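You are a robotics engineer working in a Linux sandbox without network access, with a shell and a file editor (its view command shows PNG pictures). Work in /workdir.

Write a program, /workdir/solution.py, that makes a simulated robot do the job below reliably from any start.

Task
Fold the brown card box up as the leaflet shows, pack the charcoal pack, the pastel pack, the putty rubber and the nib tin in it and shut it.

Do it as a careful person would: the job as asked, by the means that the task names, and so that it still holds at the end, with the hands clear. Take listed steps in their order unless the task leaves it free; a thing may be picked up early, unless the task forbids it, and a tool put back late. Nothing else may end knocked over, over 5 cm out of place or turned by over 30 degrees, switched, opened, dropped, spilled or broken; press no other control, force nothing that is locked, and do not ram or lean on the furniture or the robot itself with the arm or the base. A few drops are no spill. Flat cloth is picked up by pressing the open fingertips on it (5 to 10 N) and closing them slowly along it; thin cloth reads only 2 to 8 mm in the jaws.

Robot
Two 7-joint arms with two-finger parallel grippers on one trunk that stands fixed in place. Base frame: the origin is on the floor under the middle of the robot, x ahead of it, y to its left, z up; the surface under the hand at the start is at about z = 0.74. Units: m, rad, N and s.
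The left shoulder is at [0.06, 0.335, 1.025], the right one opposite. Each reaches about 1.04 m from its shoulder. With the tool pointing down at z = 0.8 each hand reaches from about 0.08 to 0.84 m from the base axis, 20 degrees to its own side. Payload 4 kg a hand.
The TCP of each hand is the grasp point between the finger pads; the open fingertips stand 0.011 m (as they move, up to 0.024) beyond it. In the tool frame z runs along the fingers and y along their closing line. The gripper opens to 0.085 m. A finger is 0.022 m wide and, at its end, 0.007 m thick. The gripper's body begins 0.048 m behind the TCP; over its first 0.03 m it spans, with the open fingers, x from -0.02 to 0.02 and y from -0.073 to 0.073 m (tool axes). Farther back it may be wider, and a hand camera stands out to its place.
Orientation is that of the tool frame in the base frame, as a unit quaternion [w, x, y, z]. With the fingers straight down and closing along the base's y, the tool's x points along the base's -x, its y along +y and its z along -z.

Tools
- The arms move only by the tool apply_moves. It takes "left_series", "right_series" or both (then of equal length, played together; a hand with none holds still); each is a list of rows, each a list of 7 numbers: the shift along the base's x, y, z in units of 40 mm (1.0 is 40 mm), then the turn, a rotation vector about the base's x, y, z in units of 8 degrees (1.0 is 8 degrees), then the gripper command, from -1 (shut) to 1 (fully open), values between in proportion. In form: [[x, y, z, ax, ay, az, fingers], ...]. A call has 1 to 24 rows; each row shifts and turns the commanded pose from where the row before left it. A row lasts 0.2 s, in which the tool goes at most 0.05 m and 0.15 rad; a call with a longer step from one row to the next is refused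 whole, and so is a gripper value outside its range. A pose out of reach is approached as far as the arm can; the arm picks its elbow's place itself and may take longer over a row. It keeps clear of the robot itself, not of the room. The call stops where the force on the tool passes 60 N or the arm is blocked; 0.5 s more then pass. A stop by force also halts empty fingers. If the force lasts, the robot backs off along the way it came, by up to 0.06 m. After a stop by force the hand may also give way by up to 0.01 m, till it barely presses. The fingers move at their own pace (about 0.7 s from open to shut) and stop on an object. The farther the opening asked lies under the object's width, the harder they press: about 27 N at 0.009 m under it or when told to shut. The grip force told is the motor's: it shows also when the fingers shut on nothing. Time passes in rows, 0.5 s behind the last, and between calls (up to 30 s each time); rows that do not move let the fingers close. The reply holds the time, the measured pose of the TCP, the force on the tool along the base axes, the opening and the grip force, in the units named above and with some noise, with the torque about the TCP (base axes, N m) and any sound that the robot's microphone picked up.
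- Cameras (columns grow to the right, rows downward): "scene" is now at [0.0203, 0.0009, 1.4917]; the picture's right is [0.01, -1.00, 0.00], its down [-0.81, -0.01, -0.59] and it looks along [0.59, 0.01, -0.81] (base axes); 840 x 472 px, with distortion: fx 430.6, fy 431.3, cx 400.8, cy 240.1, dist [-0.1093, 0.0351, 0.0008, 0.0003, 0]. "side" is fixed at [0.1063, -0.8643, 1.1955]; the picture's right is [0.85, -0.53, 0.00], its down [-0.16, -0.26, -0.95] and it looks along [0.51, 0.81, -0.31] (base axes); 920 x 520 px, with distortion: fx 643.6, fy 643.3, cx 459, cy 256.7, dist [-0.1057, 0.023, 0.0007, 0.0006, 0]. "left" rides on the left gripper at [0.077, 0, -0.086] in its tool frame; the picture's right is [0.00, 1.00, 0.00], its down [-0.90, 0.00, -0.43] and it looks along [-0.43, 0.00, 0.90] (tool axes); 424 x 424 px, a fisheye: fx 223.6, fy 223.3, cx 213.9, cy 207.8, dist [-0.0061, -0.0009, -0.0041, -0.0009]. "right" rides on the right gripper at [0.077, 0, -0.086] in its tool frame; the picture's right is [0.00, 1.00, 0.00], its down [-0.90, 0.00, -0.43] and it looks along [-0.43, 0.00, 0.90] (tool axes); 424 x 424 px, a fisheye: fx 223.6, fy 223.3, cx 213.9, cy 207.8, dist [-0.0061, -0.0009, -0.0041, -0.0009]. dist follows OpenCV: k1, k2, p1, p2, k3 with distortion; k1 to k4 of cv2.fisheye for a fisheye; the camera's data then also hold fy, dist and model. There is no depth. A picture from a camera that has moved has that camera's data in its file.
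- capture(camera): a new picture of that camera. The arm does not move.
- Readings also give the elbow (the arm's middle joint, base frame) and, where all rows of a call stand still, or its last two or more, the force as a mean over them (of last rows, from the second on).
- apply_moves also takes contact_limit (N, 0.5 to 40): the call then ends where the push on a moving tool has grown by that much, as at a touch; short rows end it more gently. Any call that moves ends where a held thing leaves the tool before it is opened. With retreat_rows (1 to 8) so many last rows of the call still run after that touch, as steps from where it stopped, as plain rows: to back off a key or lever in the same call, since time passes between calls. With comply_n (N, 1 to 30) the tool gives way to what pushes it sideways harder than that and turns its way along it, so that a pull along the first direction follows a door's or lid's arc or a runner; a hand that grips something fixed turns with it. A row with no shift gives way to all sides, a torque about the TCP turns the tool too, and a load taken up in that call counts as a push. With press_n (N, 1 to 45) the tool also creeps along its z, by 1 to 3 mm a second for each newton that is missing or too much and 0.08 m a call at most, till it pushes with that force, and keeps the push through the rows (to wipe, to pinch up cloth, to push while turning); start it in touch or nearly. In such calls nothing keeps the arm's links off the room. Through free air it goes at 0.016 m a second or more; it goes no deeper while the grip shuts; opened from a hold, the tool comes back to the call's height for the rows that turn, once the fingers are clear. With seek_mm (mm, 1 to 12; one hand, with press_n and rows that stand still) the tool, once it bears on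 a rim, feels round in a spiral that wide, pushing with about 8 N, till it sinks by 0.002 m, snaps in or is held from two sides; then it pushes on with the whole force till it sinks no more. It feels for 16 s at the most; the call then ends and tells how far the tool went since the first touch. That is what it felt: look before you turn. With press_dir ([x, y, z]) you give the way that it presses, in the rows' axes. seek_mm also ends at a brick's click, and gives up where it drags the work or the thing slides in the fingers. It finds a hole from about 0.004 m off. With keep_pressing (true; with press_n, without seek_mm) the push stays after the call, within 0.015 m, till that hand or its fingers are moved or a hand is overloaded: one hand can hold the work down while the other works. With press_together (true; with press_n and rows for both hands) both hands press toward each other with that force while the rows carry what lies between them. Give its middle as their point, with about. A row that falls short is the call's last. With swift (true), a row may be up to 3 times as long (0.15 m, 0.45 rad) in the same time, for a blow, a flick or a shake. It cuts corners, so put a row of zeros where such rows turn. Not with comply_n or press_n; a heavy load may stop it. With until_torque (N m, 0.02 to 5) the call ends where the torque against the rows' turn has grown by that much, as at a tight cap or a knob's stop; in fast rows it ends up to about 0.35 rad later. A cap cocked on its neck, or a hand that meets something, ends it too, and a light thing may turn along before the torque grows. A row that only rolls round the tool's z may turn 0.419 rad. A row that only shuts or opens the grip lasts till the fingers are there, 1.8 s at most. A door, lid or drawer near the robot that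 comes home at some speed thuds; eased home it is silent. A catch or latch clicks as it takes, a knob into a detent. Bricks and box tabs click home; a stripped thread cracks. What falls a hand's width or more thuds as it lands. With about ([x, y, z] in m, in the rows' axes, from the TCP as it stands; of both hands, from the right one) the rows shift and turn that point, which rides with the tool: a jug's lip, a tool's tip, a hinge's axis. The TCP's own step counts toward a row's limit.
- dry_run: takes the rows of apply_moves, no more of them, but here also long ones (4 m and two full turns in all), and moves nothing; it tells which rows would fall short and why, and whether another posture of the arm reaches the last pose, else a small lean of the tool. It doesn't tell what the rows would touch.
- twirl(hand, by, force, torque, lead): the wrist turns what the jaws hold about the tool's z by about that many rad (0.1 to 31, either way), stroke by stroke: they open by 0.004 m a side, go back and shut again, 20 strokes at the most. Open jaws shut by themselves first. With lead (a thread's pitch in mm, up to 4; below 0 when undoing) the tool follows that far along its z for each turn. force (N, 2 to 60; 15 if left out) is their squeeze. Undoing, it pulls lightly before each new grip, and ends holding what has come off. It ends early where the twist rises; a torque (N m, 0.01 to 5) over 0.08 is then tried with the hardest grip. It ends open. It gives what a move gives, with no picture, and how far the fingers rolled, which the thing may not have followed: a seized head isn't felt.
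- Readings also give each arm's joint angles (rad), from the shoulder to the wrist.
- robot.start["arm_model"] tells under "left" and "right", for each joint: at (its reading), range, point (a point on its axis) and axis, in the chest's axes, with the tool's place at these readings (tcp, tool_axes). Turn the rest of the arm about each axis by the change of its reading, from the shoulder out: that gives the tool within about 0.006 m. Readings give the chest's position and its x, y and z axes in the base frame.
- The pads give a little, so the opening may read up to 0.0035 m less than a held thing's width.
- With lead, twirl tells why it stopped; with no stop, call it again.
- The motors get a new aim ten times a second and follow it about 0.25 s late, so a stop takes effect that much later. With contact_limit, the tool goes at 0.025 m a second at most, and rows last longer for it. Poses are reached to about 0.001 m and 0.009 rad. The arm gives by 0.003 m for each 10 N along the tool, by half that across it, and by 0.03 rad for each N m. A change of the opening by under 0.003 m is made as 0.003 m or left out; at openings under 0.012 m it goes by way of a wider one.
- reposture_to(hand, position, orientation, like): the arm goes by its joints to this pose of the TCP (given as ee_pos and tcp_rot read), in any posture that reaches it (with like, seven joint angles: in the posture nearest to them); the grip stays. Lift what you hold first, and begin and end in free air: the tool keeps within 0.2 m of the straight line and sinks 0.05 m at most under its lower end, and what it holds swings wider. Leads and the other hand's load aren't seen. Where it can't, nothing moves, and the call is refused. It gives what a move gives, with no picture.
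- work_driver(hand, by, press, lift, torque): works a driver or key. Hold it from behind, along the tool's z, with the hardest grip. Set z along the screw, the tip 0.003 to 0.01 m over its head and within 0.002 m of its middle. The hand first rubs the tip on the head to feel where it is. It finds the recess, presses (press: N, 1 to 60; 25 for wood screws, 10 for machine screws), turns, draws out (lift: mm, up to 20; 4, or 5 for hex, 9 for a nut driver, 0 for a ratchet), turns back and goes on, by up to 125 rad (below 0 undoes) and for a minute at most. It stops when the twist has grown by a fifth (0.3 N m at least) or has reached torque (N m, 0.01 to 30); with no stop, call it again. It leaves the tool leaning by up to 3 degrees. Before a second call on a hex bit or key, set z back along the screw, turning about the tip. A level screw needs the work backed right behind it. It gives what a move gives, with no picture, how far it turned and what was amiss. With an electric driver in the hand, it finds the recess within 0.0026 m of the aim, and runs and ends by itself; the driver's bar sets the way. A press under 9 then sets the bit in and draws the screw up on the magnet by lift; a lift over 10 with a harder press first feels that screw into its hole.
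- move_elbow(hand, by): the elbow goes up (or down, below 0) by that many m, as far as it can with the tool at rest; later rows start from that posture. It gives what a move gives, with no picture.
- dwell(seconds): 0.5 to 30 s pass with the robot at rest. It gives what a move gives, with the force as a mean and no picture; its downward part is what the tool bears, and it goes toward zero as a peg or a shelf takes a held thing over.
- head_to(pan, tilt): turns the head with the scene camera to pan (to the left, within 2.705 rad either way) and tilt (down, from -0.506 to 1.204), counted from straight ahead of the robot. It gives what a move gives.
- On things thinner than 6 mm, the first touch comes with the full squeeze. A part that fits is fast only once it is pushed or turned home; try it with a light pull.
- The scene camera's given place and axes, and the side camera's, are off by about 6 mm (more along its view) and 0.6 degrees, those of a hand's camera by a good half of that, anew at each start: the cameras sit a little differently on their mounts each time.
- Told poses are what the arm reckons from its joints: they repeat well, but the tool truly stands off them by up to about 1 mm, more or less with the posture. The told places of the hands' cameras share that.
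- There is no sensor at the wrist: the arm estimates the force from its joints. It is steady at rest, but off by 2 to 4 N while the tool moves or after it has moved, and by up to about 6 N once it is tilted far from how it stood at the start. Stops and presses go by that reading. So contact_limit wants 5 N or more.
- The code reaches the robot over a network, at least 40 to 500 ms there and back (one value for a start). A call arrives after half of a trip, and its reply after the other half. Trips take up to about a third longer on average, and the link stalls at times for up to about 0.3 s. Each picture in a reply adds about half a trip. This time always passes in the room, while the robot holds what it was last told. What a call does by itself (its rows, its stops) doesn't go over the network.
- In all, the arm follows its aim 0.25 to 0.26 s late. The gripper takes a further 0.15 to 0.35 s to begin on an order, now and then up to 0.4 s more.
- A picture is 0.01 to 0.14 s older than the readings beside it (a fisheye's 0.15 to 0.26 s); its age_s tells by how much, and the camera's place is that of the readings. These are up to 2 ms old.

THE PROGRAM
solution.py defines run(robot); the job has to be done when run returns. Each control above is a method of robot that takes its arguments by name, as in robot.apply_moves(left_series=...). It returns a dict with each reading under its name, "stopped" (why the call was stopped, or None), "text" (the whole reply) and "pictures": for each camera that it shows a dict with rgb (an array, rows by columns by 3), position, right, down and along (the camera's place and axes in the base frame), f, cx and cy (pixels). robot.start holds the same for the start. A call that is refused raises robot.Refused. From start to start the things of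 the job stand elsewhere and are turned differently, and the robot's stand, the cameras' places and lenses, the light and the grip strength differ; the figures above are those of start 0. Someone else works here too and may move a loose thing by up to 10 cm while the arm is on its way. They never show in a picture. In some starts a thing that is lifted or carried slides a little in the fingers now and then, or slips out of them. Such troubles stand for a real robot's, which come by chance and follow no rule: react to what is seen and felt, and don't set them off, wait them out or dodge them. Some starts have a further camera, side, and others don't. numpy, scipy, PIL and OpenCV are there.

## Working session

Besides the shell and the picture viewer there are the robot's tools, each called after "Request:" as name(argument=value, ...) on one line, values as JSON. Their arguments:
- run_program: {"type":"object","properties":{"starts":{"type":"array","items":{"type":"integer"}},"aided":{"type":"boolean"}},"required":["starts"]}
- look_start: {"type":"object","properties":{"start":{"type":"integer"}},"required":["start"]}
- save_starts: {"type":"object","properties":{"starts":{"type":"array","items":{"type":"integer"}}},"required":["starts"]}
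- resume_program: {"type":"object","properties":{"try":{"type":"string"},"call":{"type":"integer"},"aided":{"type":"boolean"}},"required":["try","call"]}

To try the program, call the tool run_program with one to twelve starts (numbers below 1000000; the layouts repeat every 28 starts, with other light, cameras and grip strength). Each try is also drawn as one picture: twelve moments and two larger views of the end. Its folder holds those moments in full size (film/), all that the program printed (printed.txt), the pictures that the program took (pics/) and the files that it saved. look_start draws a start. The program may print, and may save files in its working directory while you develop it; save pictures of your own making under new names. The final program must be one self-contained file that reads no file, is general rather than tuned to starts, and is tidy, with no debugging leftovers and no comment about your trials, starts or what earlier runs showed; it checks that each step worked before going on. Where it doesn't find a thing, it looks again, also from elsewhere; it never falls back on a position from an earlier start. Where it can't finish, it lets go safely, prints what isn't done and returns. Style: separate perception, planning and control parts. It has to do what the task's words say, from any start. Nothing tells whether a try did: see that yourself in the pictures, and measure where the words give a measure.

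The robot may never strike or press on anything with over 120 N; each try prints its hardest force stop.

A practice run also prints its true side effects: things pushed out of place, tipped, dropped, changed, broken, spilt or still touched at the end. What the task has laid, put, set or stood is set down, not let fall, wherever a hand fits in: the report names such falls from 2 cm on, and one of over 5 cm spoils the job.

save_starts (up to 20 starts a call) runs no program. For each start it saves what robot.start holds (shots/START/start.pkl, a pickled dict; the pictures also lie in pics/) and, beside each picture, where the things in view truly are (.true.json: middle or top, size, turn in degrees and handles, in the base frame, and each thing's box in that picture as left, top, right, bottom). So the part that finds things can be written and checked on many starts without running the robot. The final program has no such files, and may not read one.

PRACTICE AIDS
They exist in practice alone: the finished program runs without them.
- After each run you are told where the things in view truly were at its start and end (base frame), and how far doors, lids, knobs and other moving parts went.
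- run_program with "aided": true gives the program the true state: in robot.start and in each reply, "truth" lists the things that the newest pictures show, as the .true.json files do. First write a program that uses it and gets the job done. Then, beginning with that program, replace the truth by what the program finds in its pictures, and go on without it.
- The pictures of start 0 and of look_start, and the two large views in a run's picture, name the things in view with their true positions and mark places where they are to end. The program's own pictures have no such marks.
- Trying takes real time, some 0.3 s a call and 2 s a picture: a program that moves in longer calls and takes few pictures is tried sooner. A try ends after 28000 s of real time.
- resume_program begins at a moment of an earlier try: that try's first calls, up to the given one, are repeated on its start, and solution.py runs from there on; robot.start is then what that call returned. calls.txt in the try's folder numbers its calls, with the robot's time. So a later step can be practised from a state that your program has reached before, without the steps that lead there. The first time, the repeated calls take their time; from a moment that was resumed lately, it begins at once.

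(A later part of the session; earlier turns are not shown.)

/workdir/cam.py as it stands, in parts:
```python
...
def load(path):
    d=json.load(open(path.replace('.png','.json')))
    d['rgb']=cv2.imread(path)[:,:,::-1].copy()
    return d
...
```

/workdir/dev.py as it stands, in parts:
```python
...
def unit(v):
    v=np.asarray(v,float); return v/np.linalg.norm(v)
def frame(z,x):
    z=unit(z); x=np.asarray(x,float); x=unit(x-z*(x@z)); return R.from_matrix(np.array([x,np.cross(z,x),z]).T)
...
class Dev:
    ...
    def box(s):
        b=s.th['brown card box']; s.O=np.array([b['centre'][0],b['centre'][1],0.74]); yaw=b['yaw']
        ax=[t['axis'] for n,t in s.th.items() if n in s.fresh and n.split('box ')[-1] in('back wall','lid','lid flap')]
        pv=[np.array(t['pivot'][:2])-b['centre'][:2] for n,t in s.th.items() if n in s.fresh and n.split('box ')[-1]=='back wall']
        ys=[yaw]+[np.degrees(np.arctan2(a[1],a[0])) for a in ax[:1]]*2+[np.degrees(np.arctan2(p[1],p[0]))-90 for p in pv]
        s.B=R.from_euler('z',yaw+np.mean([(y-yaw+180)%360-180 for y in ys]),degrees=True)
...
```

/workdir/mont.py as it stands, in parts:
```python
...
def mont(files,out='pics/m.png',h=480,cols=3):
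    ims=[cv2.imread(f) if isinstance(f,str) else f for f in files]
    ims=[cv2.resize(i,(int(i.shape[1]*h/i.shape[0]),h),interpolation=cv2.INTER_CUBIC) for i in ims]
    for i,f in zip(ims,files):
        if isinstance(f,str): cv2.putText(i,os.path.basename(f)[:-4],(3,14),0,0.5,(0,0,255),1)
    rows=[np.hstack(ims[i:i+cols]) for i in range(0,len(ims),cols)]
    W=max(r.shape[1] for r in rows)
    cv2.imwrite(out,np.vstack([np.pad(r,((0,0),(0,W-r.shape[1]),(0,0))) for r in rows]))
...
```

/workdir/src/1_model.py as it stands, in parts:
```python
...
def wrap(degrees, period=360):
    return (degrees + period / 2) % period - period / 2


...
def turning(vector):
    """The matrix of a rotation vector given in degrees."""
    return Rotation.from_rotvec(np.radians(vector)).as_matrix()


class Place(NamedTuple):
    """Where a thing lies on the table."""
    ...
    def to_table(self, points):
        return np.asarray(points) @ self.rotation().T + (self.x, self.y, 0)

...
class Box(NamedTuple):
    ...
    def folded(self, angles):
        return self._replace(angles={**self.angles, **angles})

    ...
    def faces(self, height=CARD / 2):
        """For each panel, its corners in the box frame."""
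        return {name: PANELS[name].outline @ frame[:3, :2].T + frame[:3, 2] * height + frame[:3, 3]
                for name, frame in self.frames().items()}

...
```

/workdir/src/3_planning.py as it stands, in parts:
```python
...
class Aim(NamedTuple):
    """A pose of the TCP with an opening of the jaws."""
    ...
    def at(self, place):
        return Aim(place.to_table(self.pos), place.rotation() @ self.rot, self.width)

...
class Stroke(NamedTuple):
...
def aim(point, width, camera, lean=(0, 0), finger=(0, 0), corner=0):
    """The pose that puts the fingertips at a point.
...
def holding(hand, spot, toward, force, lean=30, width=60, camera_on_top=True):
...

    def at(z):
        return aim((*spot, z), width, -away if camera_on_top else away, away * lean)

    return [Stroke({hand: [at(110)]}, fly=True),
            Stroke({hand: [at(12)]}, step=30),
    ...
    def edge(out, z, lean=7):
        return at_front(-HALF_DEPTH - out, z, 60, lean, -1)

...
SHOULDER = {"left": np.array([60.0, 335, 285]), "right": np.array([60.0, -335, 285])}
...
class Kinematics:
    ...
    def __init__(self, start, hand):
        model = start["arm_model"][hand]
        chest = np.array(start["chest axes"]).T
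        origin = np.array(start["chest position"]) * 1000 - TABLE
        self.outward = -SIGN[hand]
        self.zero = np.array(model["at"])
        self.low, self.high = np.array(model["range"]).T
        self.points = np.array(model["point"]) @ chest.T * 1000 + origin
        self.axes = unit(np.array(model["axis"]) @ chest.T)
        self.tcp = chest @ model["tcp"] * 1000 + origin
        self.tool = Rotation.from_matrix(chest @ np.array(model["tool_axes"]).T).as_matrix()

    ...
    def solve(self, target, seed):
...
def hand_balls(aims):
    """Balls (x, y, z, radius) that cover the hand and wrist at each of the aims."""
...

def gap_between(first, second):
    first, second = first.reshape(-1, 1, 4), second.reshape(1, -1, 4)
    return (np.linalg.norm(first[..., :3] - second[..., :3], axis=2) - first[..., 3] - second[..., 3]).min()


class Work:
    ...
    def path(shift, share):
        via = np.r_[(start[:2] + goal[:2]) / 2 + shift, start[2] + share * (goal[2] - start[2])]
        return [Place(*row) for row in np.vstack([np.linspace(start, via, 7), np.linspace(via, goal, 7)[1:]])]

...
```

View /workdir/pics/m.png

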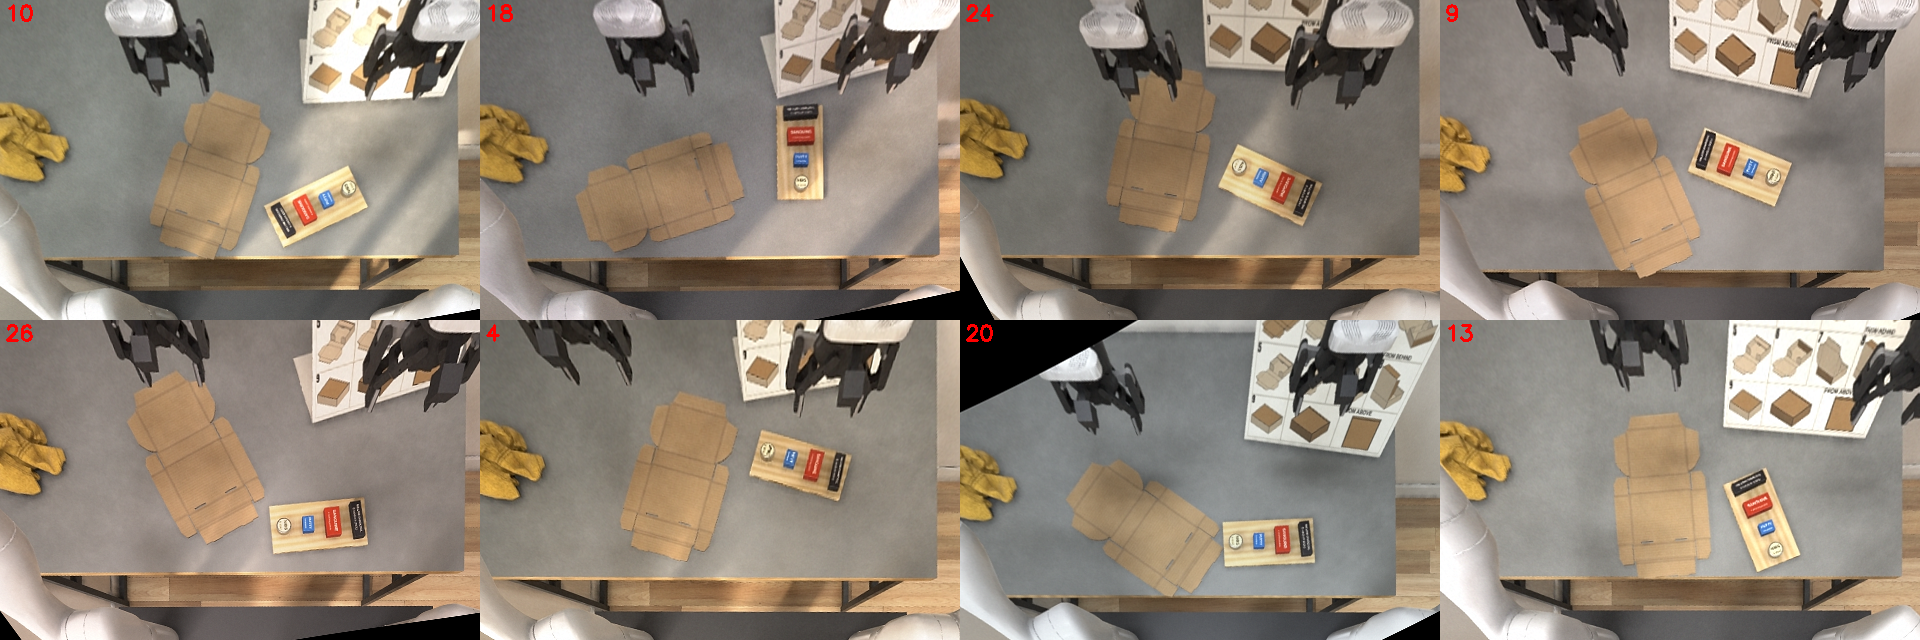

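```bash
cd /workdir; cat > src/2_perception.py <<'E'
# ---------------------------------------------------------------------------
# Perception: pictures and the table
# ---------------------------------------------------------------------------

class Picture:
    """A camera picture. `mount` corrects the camera's told pose: a shift and a turn in its own axes."""

    def __init__(self, camera, shot, robot_balls, mount):
        self.camera = camera
        self.shot = shot
        self.robot_balls = robot_balls
        self.mount = mount
        self.rgb = shot["rgb"].astype(np.float32)
        self.balance(np.ones(3))

    def balance(self, grey):
        """Scale the colours so that the table is grey; card is then what is warm."""
        self.rgb = self.rgb * (np.mean(grey) / grey).astype(np.float32)
        self.warmth = self.rgb[..., 0] - self.rgb[..., 2]

    def pose(self, mount=None):
        mount = self.mount if mount is None else mount
        axes = np.array([self.shot[axis] for axis in ("right", "down", "along")])
        axes = turning(mount[3:]) @ Rotation.from_matrix(axes).as_matrix()
        return np.array(self.shot["position"]) * 1000 - TABLE + mount[:3] @ axes, axes

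    def project(self, points):
        origin, axes = self.pose()
        x, y, z = np.moveaxis((points - origin) @ axes.T, -1, 0)
        k = self.shot["dist"]
        if self.shot["model"] == "fisheye":
            radius = np.hypot(x, y) + 1e-9
            angle = np.arctan2(radius, z)
            scale = angle * np.polyval([*k[::-1], 1], angle ** 2) / radius
            u, v = x * scale, y * scale
        else:
            x, y = x / np.maximum(z, 1), y / np.maximum(z, 1)
            square = x * x + y * y
            scale = np.polyval([k[4], k[1], k[0], 1], square)
            u = x * scale + 2 * k[2] * x * y + k[3] * (square + 2 * x * x)
            v = y * scale + 2 * k[3] * x * y + k[2] * (square + 2 * y * y)
        return np.stack([self.shot["f"] * u + self.shot["cx"], self.shot["fy"] * v + self.shot["cy"]], -1)

    def sample(self, image, points):
        """The image's values at a two-dimensional array of points in space."""
        return cv2.remap(image, self.project(points).astype(np.float32), None, cv2.INTER_CUBIC,
                         borderMode=cv2.BORDER_REPLICATE)

    def shows(self, points):
        """Whether the points are in the picture and not behind the robot."""
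        pixels = self.project(points)
        shown = ((pixels > 4) & (pixels < np.array(self.rgb.shape[1::-1]) - 5)).all(-1)
        origin = self.pose()[0]
        rays = points - origin
        lengths = np.linalg.norm(rays, axis=-1)
        for *centre, radius in self.robot_balls:
            offset = centre - origin
            along = np.clip(rays @ offset / lengths, 0, lengths)
            shown &= offset @ offset - 2 * along * (rays @ offset) / lengths + along ** 2 > radius ** 2
        return shown


CELL = 4.0
GRID = np.stack([*np.mgrid[60:1000:CELL, -560:720:CELL], np.zeros((235, 320))], -1)


def cells(points):
    return (points[..., :2] - GRID[0, 0, :2]) / CELL


def table_colour(picture):
    """The commonest dull colour in the middle of the table."""
    points = GRID[65:165, 60:270]
    colours = picture.sample(picture.rgb, points)[picture.shows(points)]
    colours = colours[(colours.min(1) > 50) & (colours.max(1) < 245)]
    saturation = 1 - colours.min(1) / colours.max(1)
    return np.median(colours[saturation < np.percentile(saturation, 20) + 0.08], axis=0)


def card_mask(rgb):
    red, green, blue = np.moveaxis(rgb + 1, -1, 0)
    return (red > 1.3 * blue) & (red < 3 * blue) & (red > 1.1 * green) & (green > 1.08 * blue) & (red > 45)


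def shadow_of(box, origin):
    """The cells of the table that the box hides from a camera at `origin`."""
    mask = np.zeros(GRID.shape[:2], np.uint8)
    for face in box.faces().values():
        corners = box.place.to_table(face)
        corners = origin + (corners - origin) * origin[2] / (origin[2] - corners[:, 2:])
        cv2.fillPoly(mask, [np.round(cells(corners)[:, ::-1] * 16).astype(np.int32)], 1, shift=4)
    return mask > 0


def spread(mask, distance):
    return ndimage.distance_transform_edt(~mask) * CELL <= distance


class Site:
    """What else stands on the table: low things, tall white ones and the front edge."""

    HEIGHTS = (35, 280)

    def __init__(self, picture, box):
        rgb = np.maximum(picture.sample(picture.rgb, GRID), 1)
        hidden = ~picture.shows(GRID)
        under_box = spread(shadow_of(box, picture.pose()[0]), 12)
        slope = ndimage.gaussian_gradient_magnitude(np.log(rgb), (1, 1, 0)).max(-1)
        dull = ndimage.gaussian_filter(1 - rgb.min(-1) / rgb.max(-1), 1) < 0.25
        patches, _ = ndimage.label(ndimage.binary_opening((slope < 0.035) & dull & ~hidden))
        beside_box = patches[spread(under_box, 12) & (patches > 0)]
        table = np.isin(patches, np.flatnonzero(np.bincount(beside_box) > 15))
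        table &= np.isin(patches, np.flatnonzero(np.bincount(patches.ravel()) > 1500))
        self.front = np.percentile(GRID[np.argmax(table[:, 70:270], axis=0), 0, 0], 25) - 6
        taken = ~(spread(table, 6) | under_box | hidden) & (GRID[..., 0] > self.front + 12)
        taken = ndimage.binary_opening(taken, iterations=2)
        white = taken & dull & (rgb.mean(-1) > 1.2 * np.median(rgb[table]))
        tall = spread(~spread(~ndimage.binary_closing(white, iterations=6), 30), 50) & taken
        self.distances = [(ndimage.distance_transform_edt(~mask) - ndimage.distance_transform_edt(mask)) * CELL
                          if mask.any() else np.full(mask.shape, 1e3) for mask in (taken, tall)]

    def clearance(self, points):
        """How far the points are from those things; below zero inside them."""
        index = np.moveaxis(cells(points), -1, 0)
        gaps = []
        for distances, height in zip(self.distances, self.HEIGHTS):
            beside = ndimage.map_coordinates(distances, index, order=1, mode="nearest")
            above = points[..., 2] - height
            gaps.append(np.where((beside > 0) & (above > 0), np.hypot(beside, above), np.maximum(beside, above)))
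        return np.minimum(*gaps)


# ---------------------------------------------------------------------------
# Perception: the box
# ---------------------------------------------------------------------------

def search_box(picture, box):
    """The place where the box's outline best matches the card-coloured part of the table."""
    evidence = np.where(card_mask(picture.sample(picture.rgb, GRID)), 1.0, -1.0) * picture.shows(GRID)
    evidence = evidence.astype(np.float32)
    origin = picture.pose()[0]
    place = box.place
    for yaws in (np.arange(-180, 180, 5.0), np.arange(-6, 7, 1.5)):
        matches = []
        anchor = np.round(cells(np.array(place))).astype(int)
        x, y = GRID[tuple(anchor)][:2]
        for yaw in place.yaw + yaws:
            inside = shadow_of(box._replace(place=Place(x, y, yaw)), origin)
            template = inside - 1.0 * (ndimage.binary_dilation(inside, iterations=4) & ~inside)
            rows, columns = ndimage.find_objects((template != 0).astype(int))[0]
            scores = cv2.filter2D(evidence, -1, template[rows, columns].astype(np.float32),
                                  anchor=(int(anchor[1] - columns.start), int(anchor[0] - rows.start)),
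                                  borderType=cv2.BORDER_CONSTANT)
            best = np.unravel_index(scores.argmax(), scores.shape)
            matches.append((scores[best], Place(*GRID[best][:2], wrap(yaw))))
        place = max(matches)[1]
    return box._replace(place=place)


def edge_samples():
    """Points along every panel's edges: its index, the point, and the directions along and out."""
    samples = []
    for index, panel in enumerate(PANELS.values()):
        for start, end in zip(panel.outline, np.roll(panel.outline, -1, 0)):
            count = int(np.linalg.norm(end - start) / 6)
            along = unit(end - start)
            out = np.array([along[1], -along[0]])
            out *= np.sign(out @ (start - panel.outline.mean(0)))
            samples += [(index, (*point, CARD / 2), (*along, 0), (*out, 0))
                        for point in np.linspace(start, end, count + 1)[1:-1]]
    return [np.array(column) for column in zip(*samples)]


EDGE_PANEL, EDGE_POINT, EDGE_ALONG, EDGE_OUT = edge_samples()


def panel_frames(box):
    """For each panel, the rotation and shift from the flat blank to the table frame."""
    frames = np.array(list(box.frames().values()))
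    return box.place.rotation() @ frames[:, :3, :3], box.place.to_table(frames[:, :3, 3])


def on_panels(frames, panels, vectors, shifted=True):
    rotations, shifts = frames
    return np.einsum("nij,nj->ni", rotations[panels], vectors) + shifts[panels] * shifted


def card_on_rays(frames, origin, points, margin):
    """For each panel and point, how far before the point the ray from the camera meets that panel."""
    lengths = np.linalg.norm(points - origin, axis=1)
    before = np.full((len(PANELS), len(points)), -np.inf)
    for index, (panel, rotation, shift) in enumerate(zip(PANELS.values(), *frames)):
        eye, rays = (origin - shift) @ rotation, (points - origin) @ rotation
        share = (CARD / 2 - eye[2]) / (rays[:, 2] + 1e-9)
        spots = eye[:2] + share[:, None] * rays[:, :2]
        sides = unit(np.roll(panel.outline, -1, 0) - panel.outline)[:, ::-1] * (1, -1)
        sides *= np.sign(np.sum(sides * (panel.outline - panel.outline.mean(0)), 1))[:, None]
        inside = (spots @ sides.T - np.sum(sides * panel.outline, 1) < margin).all(1) & (share > 0)
        before[index, inside] = ((1 - share) * lengths)[inside]
    return before


class Edges:
    """The box's edges that a picture should show, and how the picture changes across them."""

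    def __init__(self, picture, box, chosen=slice(None)):
        frames = panel_frames(box)
        origin = picture.pose()[0]
        panels, local = EDGE_PANEL[chosen], EDGE_POINT[chosen]
        along = on_panels(frames, panels, EDGE_ALONG[chosen], False)
        across = unit(np.cross(along, on_panels(frames, panels, local) - origin))
        across *= np.sign(np.sum(across * on_panels(frames, panels, EDGE_OUT[chosen], False), 1))[:, None]
        local = local + UP * np.sign(np.sum(across * frames[0][panels, :, 2], 1))[:, None] * CARD / 2
        points = on_panels(frames, panels, local)
        pixel = np.linalg.norm(points - origin, axis=1) / picture.shot["f"]
        covering = card_on_rays(frames, origin, points, 1)
        covering[panels, np.arange(len(panels))] = -np.inf
        beyond = card_on_rays(frames, origin, points + across * (2.5 * pixel)[:, None], 1).max(0)
        seen = (covering.max(0) < 3) & picture.shows(points)
        self.picture = picture
        self.outer = ((beyond == -np.inf) & (covering.max(0) < -np.inf + 1) | (beyond == -np.inf))[seen]
        self.panels, self.local, self.points = panels[seen], local[seen], points[seen]
        self.along, self.across, self.pixel = along[seen], across[seen], pixel[seen]

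    def profiles(self, image, offsets):
        """The image across each edge, at offsets in pixels, averaged a little along the edge."""
        steps = (self.across * self.pixel[:, None])[:, None] * offsets[:, None]
        return np.mean([self.picture.sample(image, (self.points + self.along * shift)[:, None] + steps)
                        for shift in (-2, 0, 2)], axis=0)

    def measure(self, reach):
        """How many pixels farther out each outer edge lies, and whether it was found."""
        offsets = np.arange(-reach - 2, reach + 2.1, 0.5)
        warmth = self.profiles(self.picture.warmth, offsets)
        drop = -ndimage.gaussian_filter1d(warmth, 1.6, order=1, mode="nearest") * 2
        best = np.argmax(drop[:, 4:-4] * np.exp(-0.3 * (offsets[4:-4] / reach) ** 2), axis=1) + 4
        left, peak, right = (drop[np.arange(len(best)), best + step] for step in (-1, 0, 1))
        found = self.outer & (peak > 6) & (peak >= left) & (peak >= right)
        return offsets[best] + 0.25 * (left - right) / np.minimum(left - 2 * peak + right, -1e-6), found


def fit_box(pictures, box, hinges=(), calibrate=False, reaches=(6, 4, 3, 2, 2)):
    """Move the box, these hinges and perhaps the camera mounts until the outlines match the pictures.

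    Returns the box and the share of its outline that was found where it should be.
    """
    cameras = sorted({picture.camera for picture in pictures}) if calibrate else []
    mounts = {picture.camera: picture.mount for picture in pictures}
    expected = np.r_[box.place, [box.angles[name] for name in hinges], np.zeros(6 * len(cameras))]
    doubt = np.r_[50, 50, 20, [8] * len(hinges), [4, 4, 4, 0.4, 0.4, 0.4] * len(cameras)]
    state = expected.copy()

    def unpack(values):
        trial = box._replace(place=Place(*values[:3])).folded(dict(zip(hinges, values[3:])))
        return trial, {**mounts, **dict(zip(cameras, values[3 + len(hinges):].reshape(-1, 6)))}

    def misfit(values, sightings):
        trial, trial_mounts = unpack(values)
        frames = panel_frames(trial)
        parts = []
        for picture, panels, local, normals in sightings:
            origin, axes = picture.pose(trial_mounts[picture.camera])
            parts.append(np.sum((on_panels(frames, panels, local) - origin) @ axes.T * normals, 1))
        return np.concatenate(parts)

    for reach in reaches:
        sightings, wanted = [], 0
        for picture in pictures:
            edges = Edges(picture, unpack(state)[0])
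            if not edges.outer.any():
                continue
            offset, found = edges.measure(reach)
            origin, axes = picture.pose()
            spots = edges.points + edges.across * (offset * edges.pixel)[:, None]
            normals = unit(np.cross(edges.along, spots - origin)) @ axes.T / edges.pixel[:, None]
            sightings.append((picture, edges.panels[found], edges.local[found], normals[found]))
            wanted += edges.outer.sum()
        if wanted < 30:
            return box, 0.0
        errors = misfit(state, sightings)
        slopes = np.column_stack([(misfit(state + nudge, sightings) - errors) / 0.01
                                  for nudge in np.eye(len(state)) * 0.01])
        change = np.zeros(len(state))
        for _ in range(8):
            weights = 1 / (1 + ((errors + slopes @ change) / (reach / 4)) ** 2)
            change = np.linalg.solve(slopes.T * weights @ slopes + np.diag(doubt ** -2.0),
                                     (expected - state) / doubt ** 2 - slopes.T * weights @ errors)
        state += change
        for picture in pictures:
            picture.mount = unpack(state)[1][picture.camera]
    return unpack(state)[0], np.sum(np.abs(errors + slopes @ change) < 1) / wanted
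E
cat > build.py <<'E'
import sys,glob
dev='dev' in sys.argv
parts=[open(f).read().rstrip('\n')+'\n' for f in sorted(glob.glob('/workdir/src/[0-9]_*.py'))]
if dev: parts.append(open('/workdir/src/dev.py').read())
extra=[a for a in sys.argv[1:] if a.endswith('.py')]
parts+=[open(f).read() for f in extra]
open('/workdir/lib.py' if 'lib' in sys.argv else '/workdir/solution.py','w').write('\n\n'.join(parts))
E
cat >> src/3_planning.py <<'E'
E
python3 - <<'E'
import re
p='/workdir/src/3_planning.py'; s=open(p).read()
s=s.replace('''    def at(z):
        return aim((0, -48, z), 60, (-1, 0), (0, 0))._replace(width=0)

''','')
s=s.replace('''def gap_between(''','''def arm_balls(hand, tool, elbow):
    """The same for a whole arm."""
    balls = hand_balls([tool])[0]
    joints = (balls[-1], np.r_[elbow, 70], np.r_[SHOULDER[hand], 75])
    return np.vstack([balls, np.linspace(*joints[:2], 7), np.linspace(*joints[1:], 7)])


def gap_between(''')
open(p,'w').write(s)
E
python3 build.py lib; cat > /tmp/t1.py <<'E'
import sys; sys.path.insert(0,'/workdir')
from lib import *
import pickle,json,time,mont
ims=[]
for i in range(28):
    s=pickle.load(open(f'shots/{i}/start.pkl','rb'))
    balls=np.vstack([arm_balls(h,Aim(np.array(s[h+'_ee_pos'])*1000-TABLE,Rotation.from_quat(np.roll(s[h+'_tcp_rot'],-1)).as_matrix(),85),np.array(s[h+'_elbow'])*1000-TABLE) for h in HANDS])
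    balls[:,3]+=8
    t=time.time()
    p=Picture('scene',s['pictures']['scene'],balls,np.zeros(6)); g=table_colour(p); p.balance(g)
    b=search_box(p,Box(Place(500,200,0),FLAT)); t1=time.time()-t
    b2,q=fit_box([p],b); b3,q3=fit_box([p],b2,calibrate=True); t2=time.time()-t
    site=Site(p,b2)
    tr=[x for x in json.load(open(f'shots/{i}/pics/000_scene.true.json'))['things'] if x['name']=='brown card box'][0]
    print(i,g.round(),np.round(b.place),np.round(b2.place,1),round(q,2),round(q3,2),tr['centre'],tr['yaw'],site.front,round(t1,1),round(t2,1))
    im=np.clip(p.sample(p.rgb,GRID),0,255).astype(np.uint8)
    im[site.distances[0]<0,0]=255; im[site.distances[1]<0,1]=0; im[~p.shows(GRID)]//=3
    im[int((site.front-60)/4)]=(0,255,0)
    ims.append(im[::-1,::-1,::-1].copy())
mont.mont(ims,h=200,cols=7)
E
python3 /tmp/t1.py
```

```text
0 [149. 150. 147.] [564. 184.  38.] [565.1 184.5  38.3] 0.55 0.88 [0.567, 0.183, 0.741] 38.0 54.0 0.4 0.5
1 [145. 148. 143.] [500. 272. -40.] [500.8 272.  -39.6] 0.81 0.84 [0.501, 0.274, 0.741] -40.0 54.0 0.4 0.5
2 [163. 162. 155.] [484.  48. -55.] [485.1  50.2 -55.5] 0.73 0.84 [0.474, 0.068, 0.741] -56.0 54.0 0.4 0.5
3 [141. 144. 142.] [464. 132. -74.] [463.3 133.  -73.1] 0.63 0.82 [0.46, 0.129, 0.741] -73.0 54.0 0.4 0.5
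4 [146. 139. 128.] [ 500.  236. -105.] [ 500.2  235.7 -105.7] 0.76 0.88 [0.503, 0.227, 0.741] -105.0 54.0 0.4 0.5
5 [127. 126. 124.] [ 420.  152. -118.] [ 420.7  154.1 -118.9] 0.44 0.92 [0.428, 0.158, 0.741] -118.0 54.0 0.4 0.5
6 [146. 141. 133.] [400. 140. -76.] [398.5 139.7 -76.5] 0.58 0.8 [0.395, 0.139, 0.741] -76.0 54.0 0.4 0.5
7 [117. 114. 109.] [392.  20. -34.] [391.9  23.7 -34. ] 0.47 0.79 [0.383, 0.016, 0.741] -34.0 54.0 0.4 0.5
8 [145. 143. 138.] [396.  24. -30.] [393.7  25.9 -30.3] 0.71 0.85 [0.403, 0.019, 0.741] -30.0 54.0 0.4 0.5
9 [149. 141. 135.] [396. 216. -66.] [393. 214. -66.] 0.57 0.84 [0.384, 0.215, 0.741] -66.0 54.0 0.4 0.5
10 [138. 139. 133.] [ 444.  204. -108.] [ 445.8  205.3 -108.6] 0.68 0.81 [0.448, 0.204, 0.741] -109.0 54.0 0.4 0.5
11 [158. 147. 135.] [460.  64. -80.] [460.5  63.8 -79.7] 0.69 0.69 [0.459, 0.068, 0.741] -80.0 54.0 0.4 0.5
12 [162. 164. 167.] [ 556.  276. -110.] [ 558.6  276.4 -109.9] 0.85 0.84 [0.55, 0.276, 0.741] -110.0 54.0 0.4 0.5
13 [157. 156. 150.] [440. 152. -85.] [440.4 154.3 -85.5] 0.78 0.81 [0.441, 0.159, 0.741] -85.0 54.0 0.4 0.5
14 [141. 138. 136.] [392. 216. -45.] [391.9 216.  -44.7] 0.8 0.85 [0.388, 0.213, 0.741] -45.0 54.0 0.4 0.5
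15 [135. 132. 125.] [508. 100. -96.] [507.3  98.7 -96. ] 0.78 0.85 [0.51, 0.106, 0.741] -96.0 54.0 0.4 0.5
16 [164. 154. 143.] [524.  20. -80.] [523.5  19.7 -79.8] 0.78 0.81 [0.514, 0.025, 0.741] -80.0 54.0 0.4 0.5
17 [138. 138. 142.] [552. 116. -40.] [553.6 115.4 -40.8] 0.65 0.91 [0.559, 0.111, 0.741] -41.0 54.0 0.4 0.5
18 [123. 120. 118.] [468. 220.  18.] [468.5 223.1  17.8] 0.72 0.81 [0.473, 0.219, 0.741] 17.0 54.0 0.4 0.5
19 [142. 135. 127.] [ 504.  112. -108.] [ 506.3  110.7 -107.9] 0.8 0.81 [0.506, 0.115, 0.741] -108.0 54.0 0.4 0.5
20 [128. 132. 132.] [376. 216. -34.] [375.4 211.2 -34.9] 0.39 0.82 [0.39, 0.221, 0.741] -35.0 54.0 0.4 0.5
21 [159. 158. 147.] [492. 216. -16.] [493.2 214.6 -16.3] 0.64 0.85 [0.498, 0.216, 0.741] -16.0 54.0 0.4 0.5
22 [147. 137. 131.] [520.  44. -10.] [520.1  42.5 -10.6] 0.77 0.89 [0.519, 0.054, 0.741] -11.0 54.0 0.4 0.5
23 [132. 129. 124.] [432. 188. -94.] [434.  187.2 -93.8] 0.67 0.8 [0.443, 0.19, 0.741] -94.0 54.0 0.4 0.5
24 [115. 111. 105.] [ 524.  224. -102.] [ 524.2  224.8 -101.1] 0.79 0.83 [0.521, 0.224, 0.741] -101.0 54.0 0.4 0.5
25 [160. 164. 168.] [440. 172. -66.] [441.4 173.8 -67.1] 0.63 0.83 [0.449, 0.175, 0.741] -67.0 54.0 0.4 0.5
26 [151. 140. 134.] [560. 208. -63.] [555.  207.6 -62.1] 0.4 0.81 [0.541, 0.206, 0.741] -62.0 54.0 0.4 0.5
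27 [139. 135. 125.] [528. 180. -14.] [529.1 179.  -13.3] 0.48 0.88 [0.528, 0.18, 0.741] -13.0 54.0 0.4 0.5
numpy/_core/fromnumeric.py:3860: RuntimeWarning: Mean of empty slice.
  return _methods._mean(a, axis=axis, dtype=dtype,
numpy/_core/_methods.py:144: RuntimeWarning: invalid value encountered in divide
  ret = ret.dtype.type(ret / rcount)
```

View /workdir/pics/m.png

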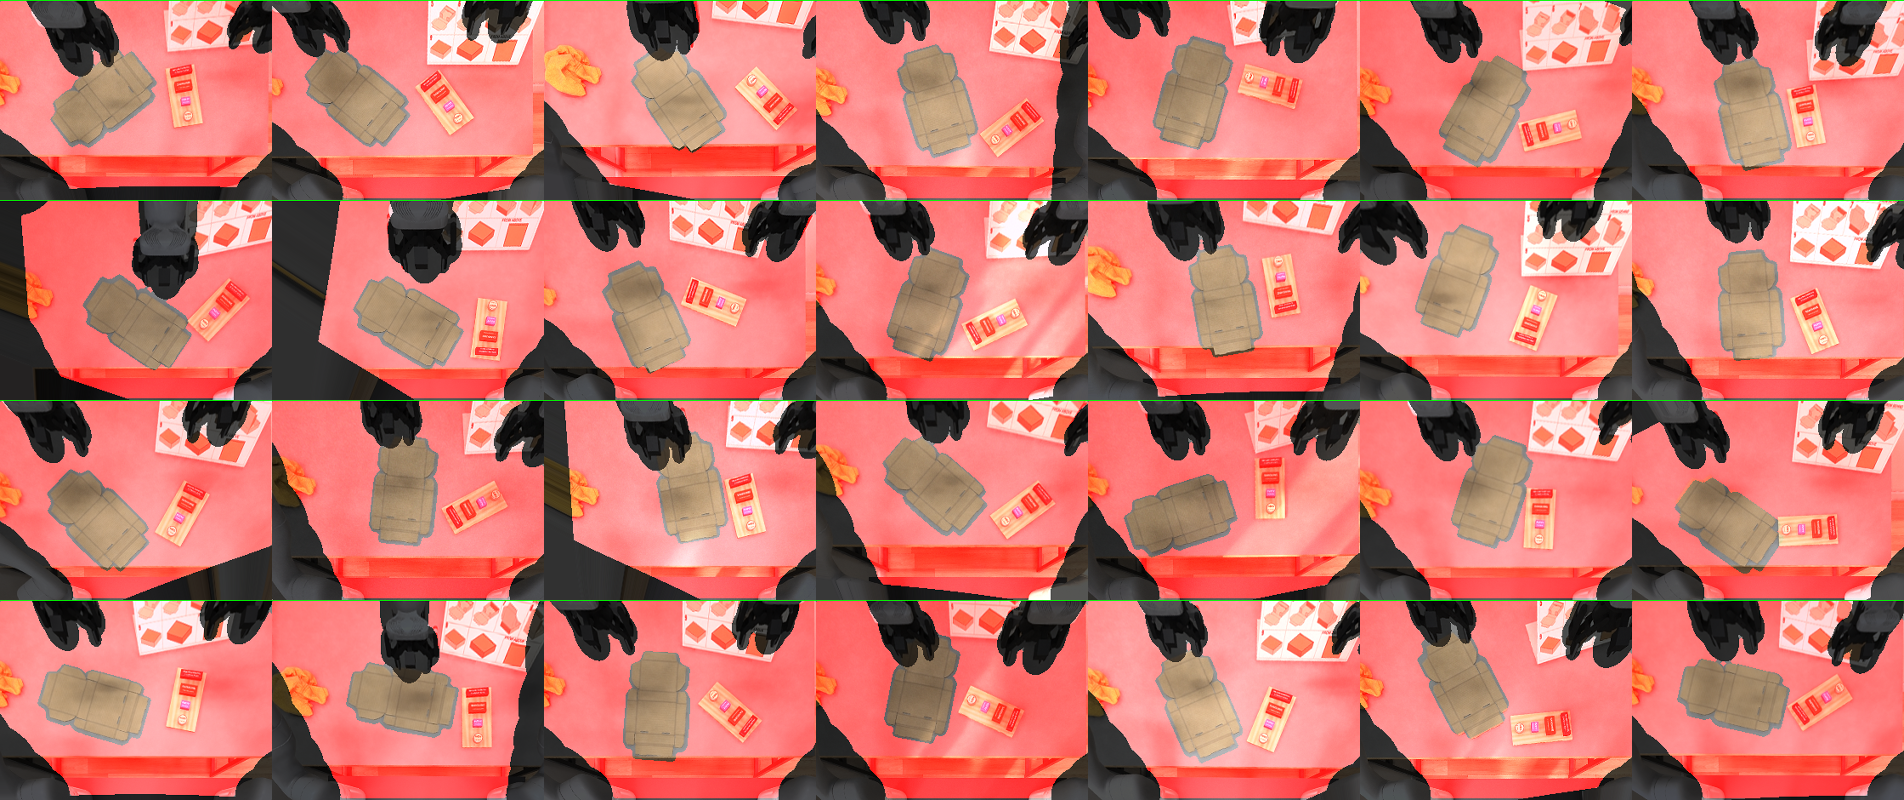

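```bash
cd /workdir; python3 - <<'E'
p='/workdir/src/2_perception.py'; s=open(p).read()
s=s.replace("slope = ndimage.gaussian_gradient_magnitude(np.log(rgb), (1, 1, 0)).max(-1)","slope = np.max([ndimage.gaussian_gradient_magnitude(np.log(rgb[..., c]), 1) for c in range(3)], 0)")
s=s.replace("((beyond == -np.inf) & (covering.max(0) < -np.inf + 1) | (beyond == -np.inf))[seen]","(beyond == -np.inf)[seen]")
open(p,'w').write(s)
E
python3 build.py lib; python3 /tmp/t1.py | awk '{print $(NF-2)}' | tr '\n' ' '
```

```text
274.0 270.0 322.0 222.0 258.0 222.0 226.0 214.0 210.0 218.0 266.0 314.0 274.0 262.0 222.0 266.0 222.0 322.0 270.0 218.0 226.0 270.0 226.0 266.0 266.0 218.0 262.0 278.0 
```

View /workdir/pics/m.png

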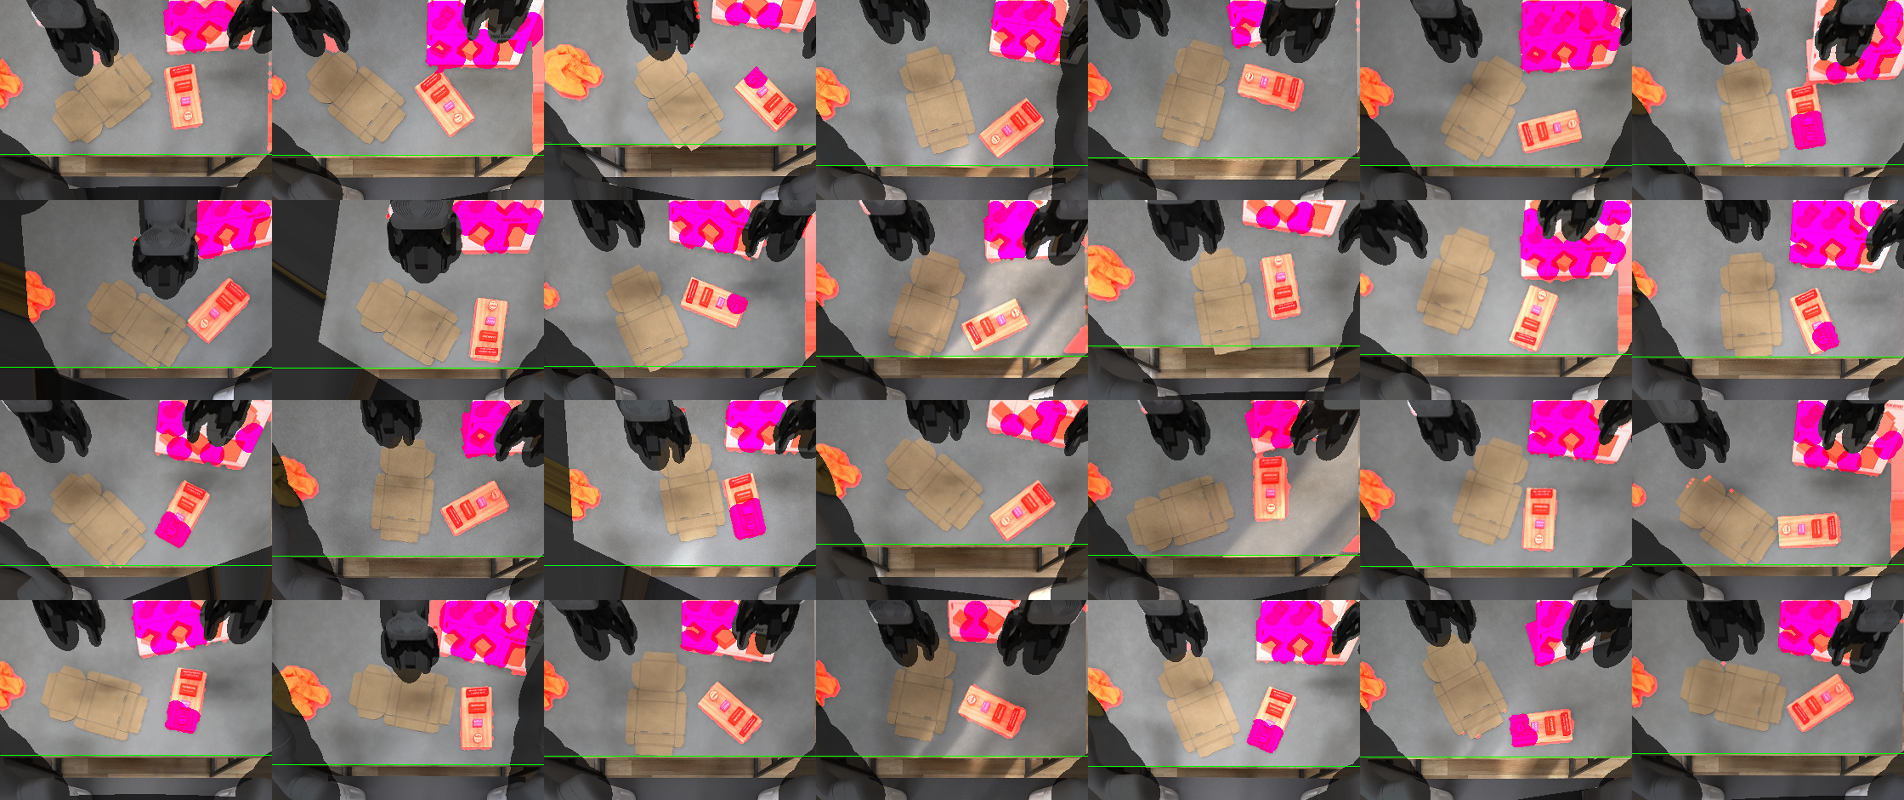

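```bash
cd /workdir; python3 - <<'E'
p='/workdir/src/2_perception.py'; s=open(p).read()
s=s.replace('''        tall = spread(~spread(~ndimage.binary_closing(white, iterations=6), 30), 50) & taken
''','''        tall = spread(hulls(spread(ndimage.binary_opening(white, np.ones((3, 3))), 8), 600), 4) & taken
''')
s=s.replace('''class Site:''','''def hulls(mask, least):
    """The convex hulls of the mask's patches that have at least so many cells."""
    filled = np.zeros(mask.shape, np.uint8)
    for contour in cv2.findContours(mask.astype(np.uint8), cv2.RETR_EXTERNAL, cv2.CHAIN_APPROX_SIMPLE)[0]:
        if cv2.contourArea(contour) >= least:
            cv2.fillConvexPoly(filled, cv2.convexHull(contour), 1)
    return filled > 0


class Site:''')
s=s.replace("dull = ndimage.gaussian_filter(1 - rgb.min(-1) / rgb.max(-1), 1) < 0.25","dull = ndimage.gaussian_filter(1 - rgb.min(-1) / rgb.max(-1), 1) < 0.2")
open(p,'w').write(s)
E
python3 build.py lib; python3 /tmp/t1.py | awk '{print $(NF-2)}' | tr '\n' ' '; python3 -c "
import cv2; i=cv2.imread('/workdir/pics/m.png'); cv2.imwrite('/workdir/pics/m.png',cv2.resize(i,None,fx=.7,fy=.7,interpolation=cv2.INTER_AREA))"
```

```text
274.0 270.0 322.0 222.0 258.0 222.0 226.0 214.0 210.0 218.0 266.0 314.0 274.0 262.0 222.0 266.0 222.0 322.0 270.0 218.0 226.0 270.0 226.0 266.0 266.0 218.0 262.0 278.0 
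```

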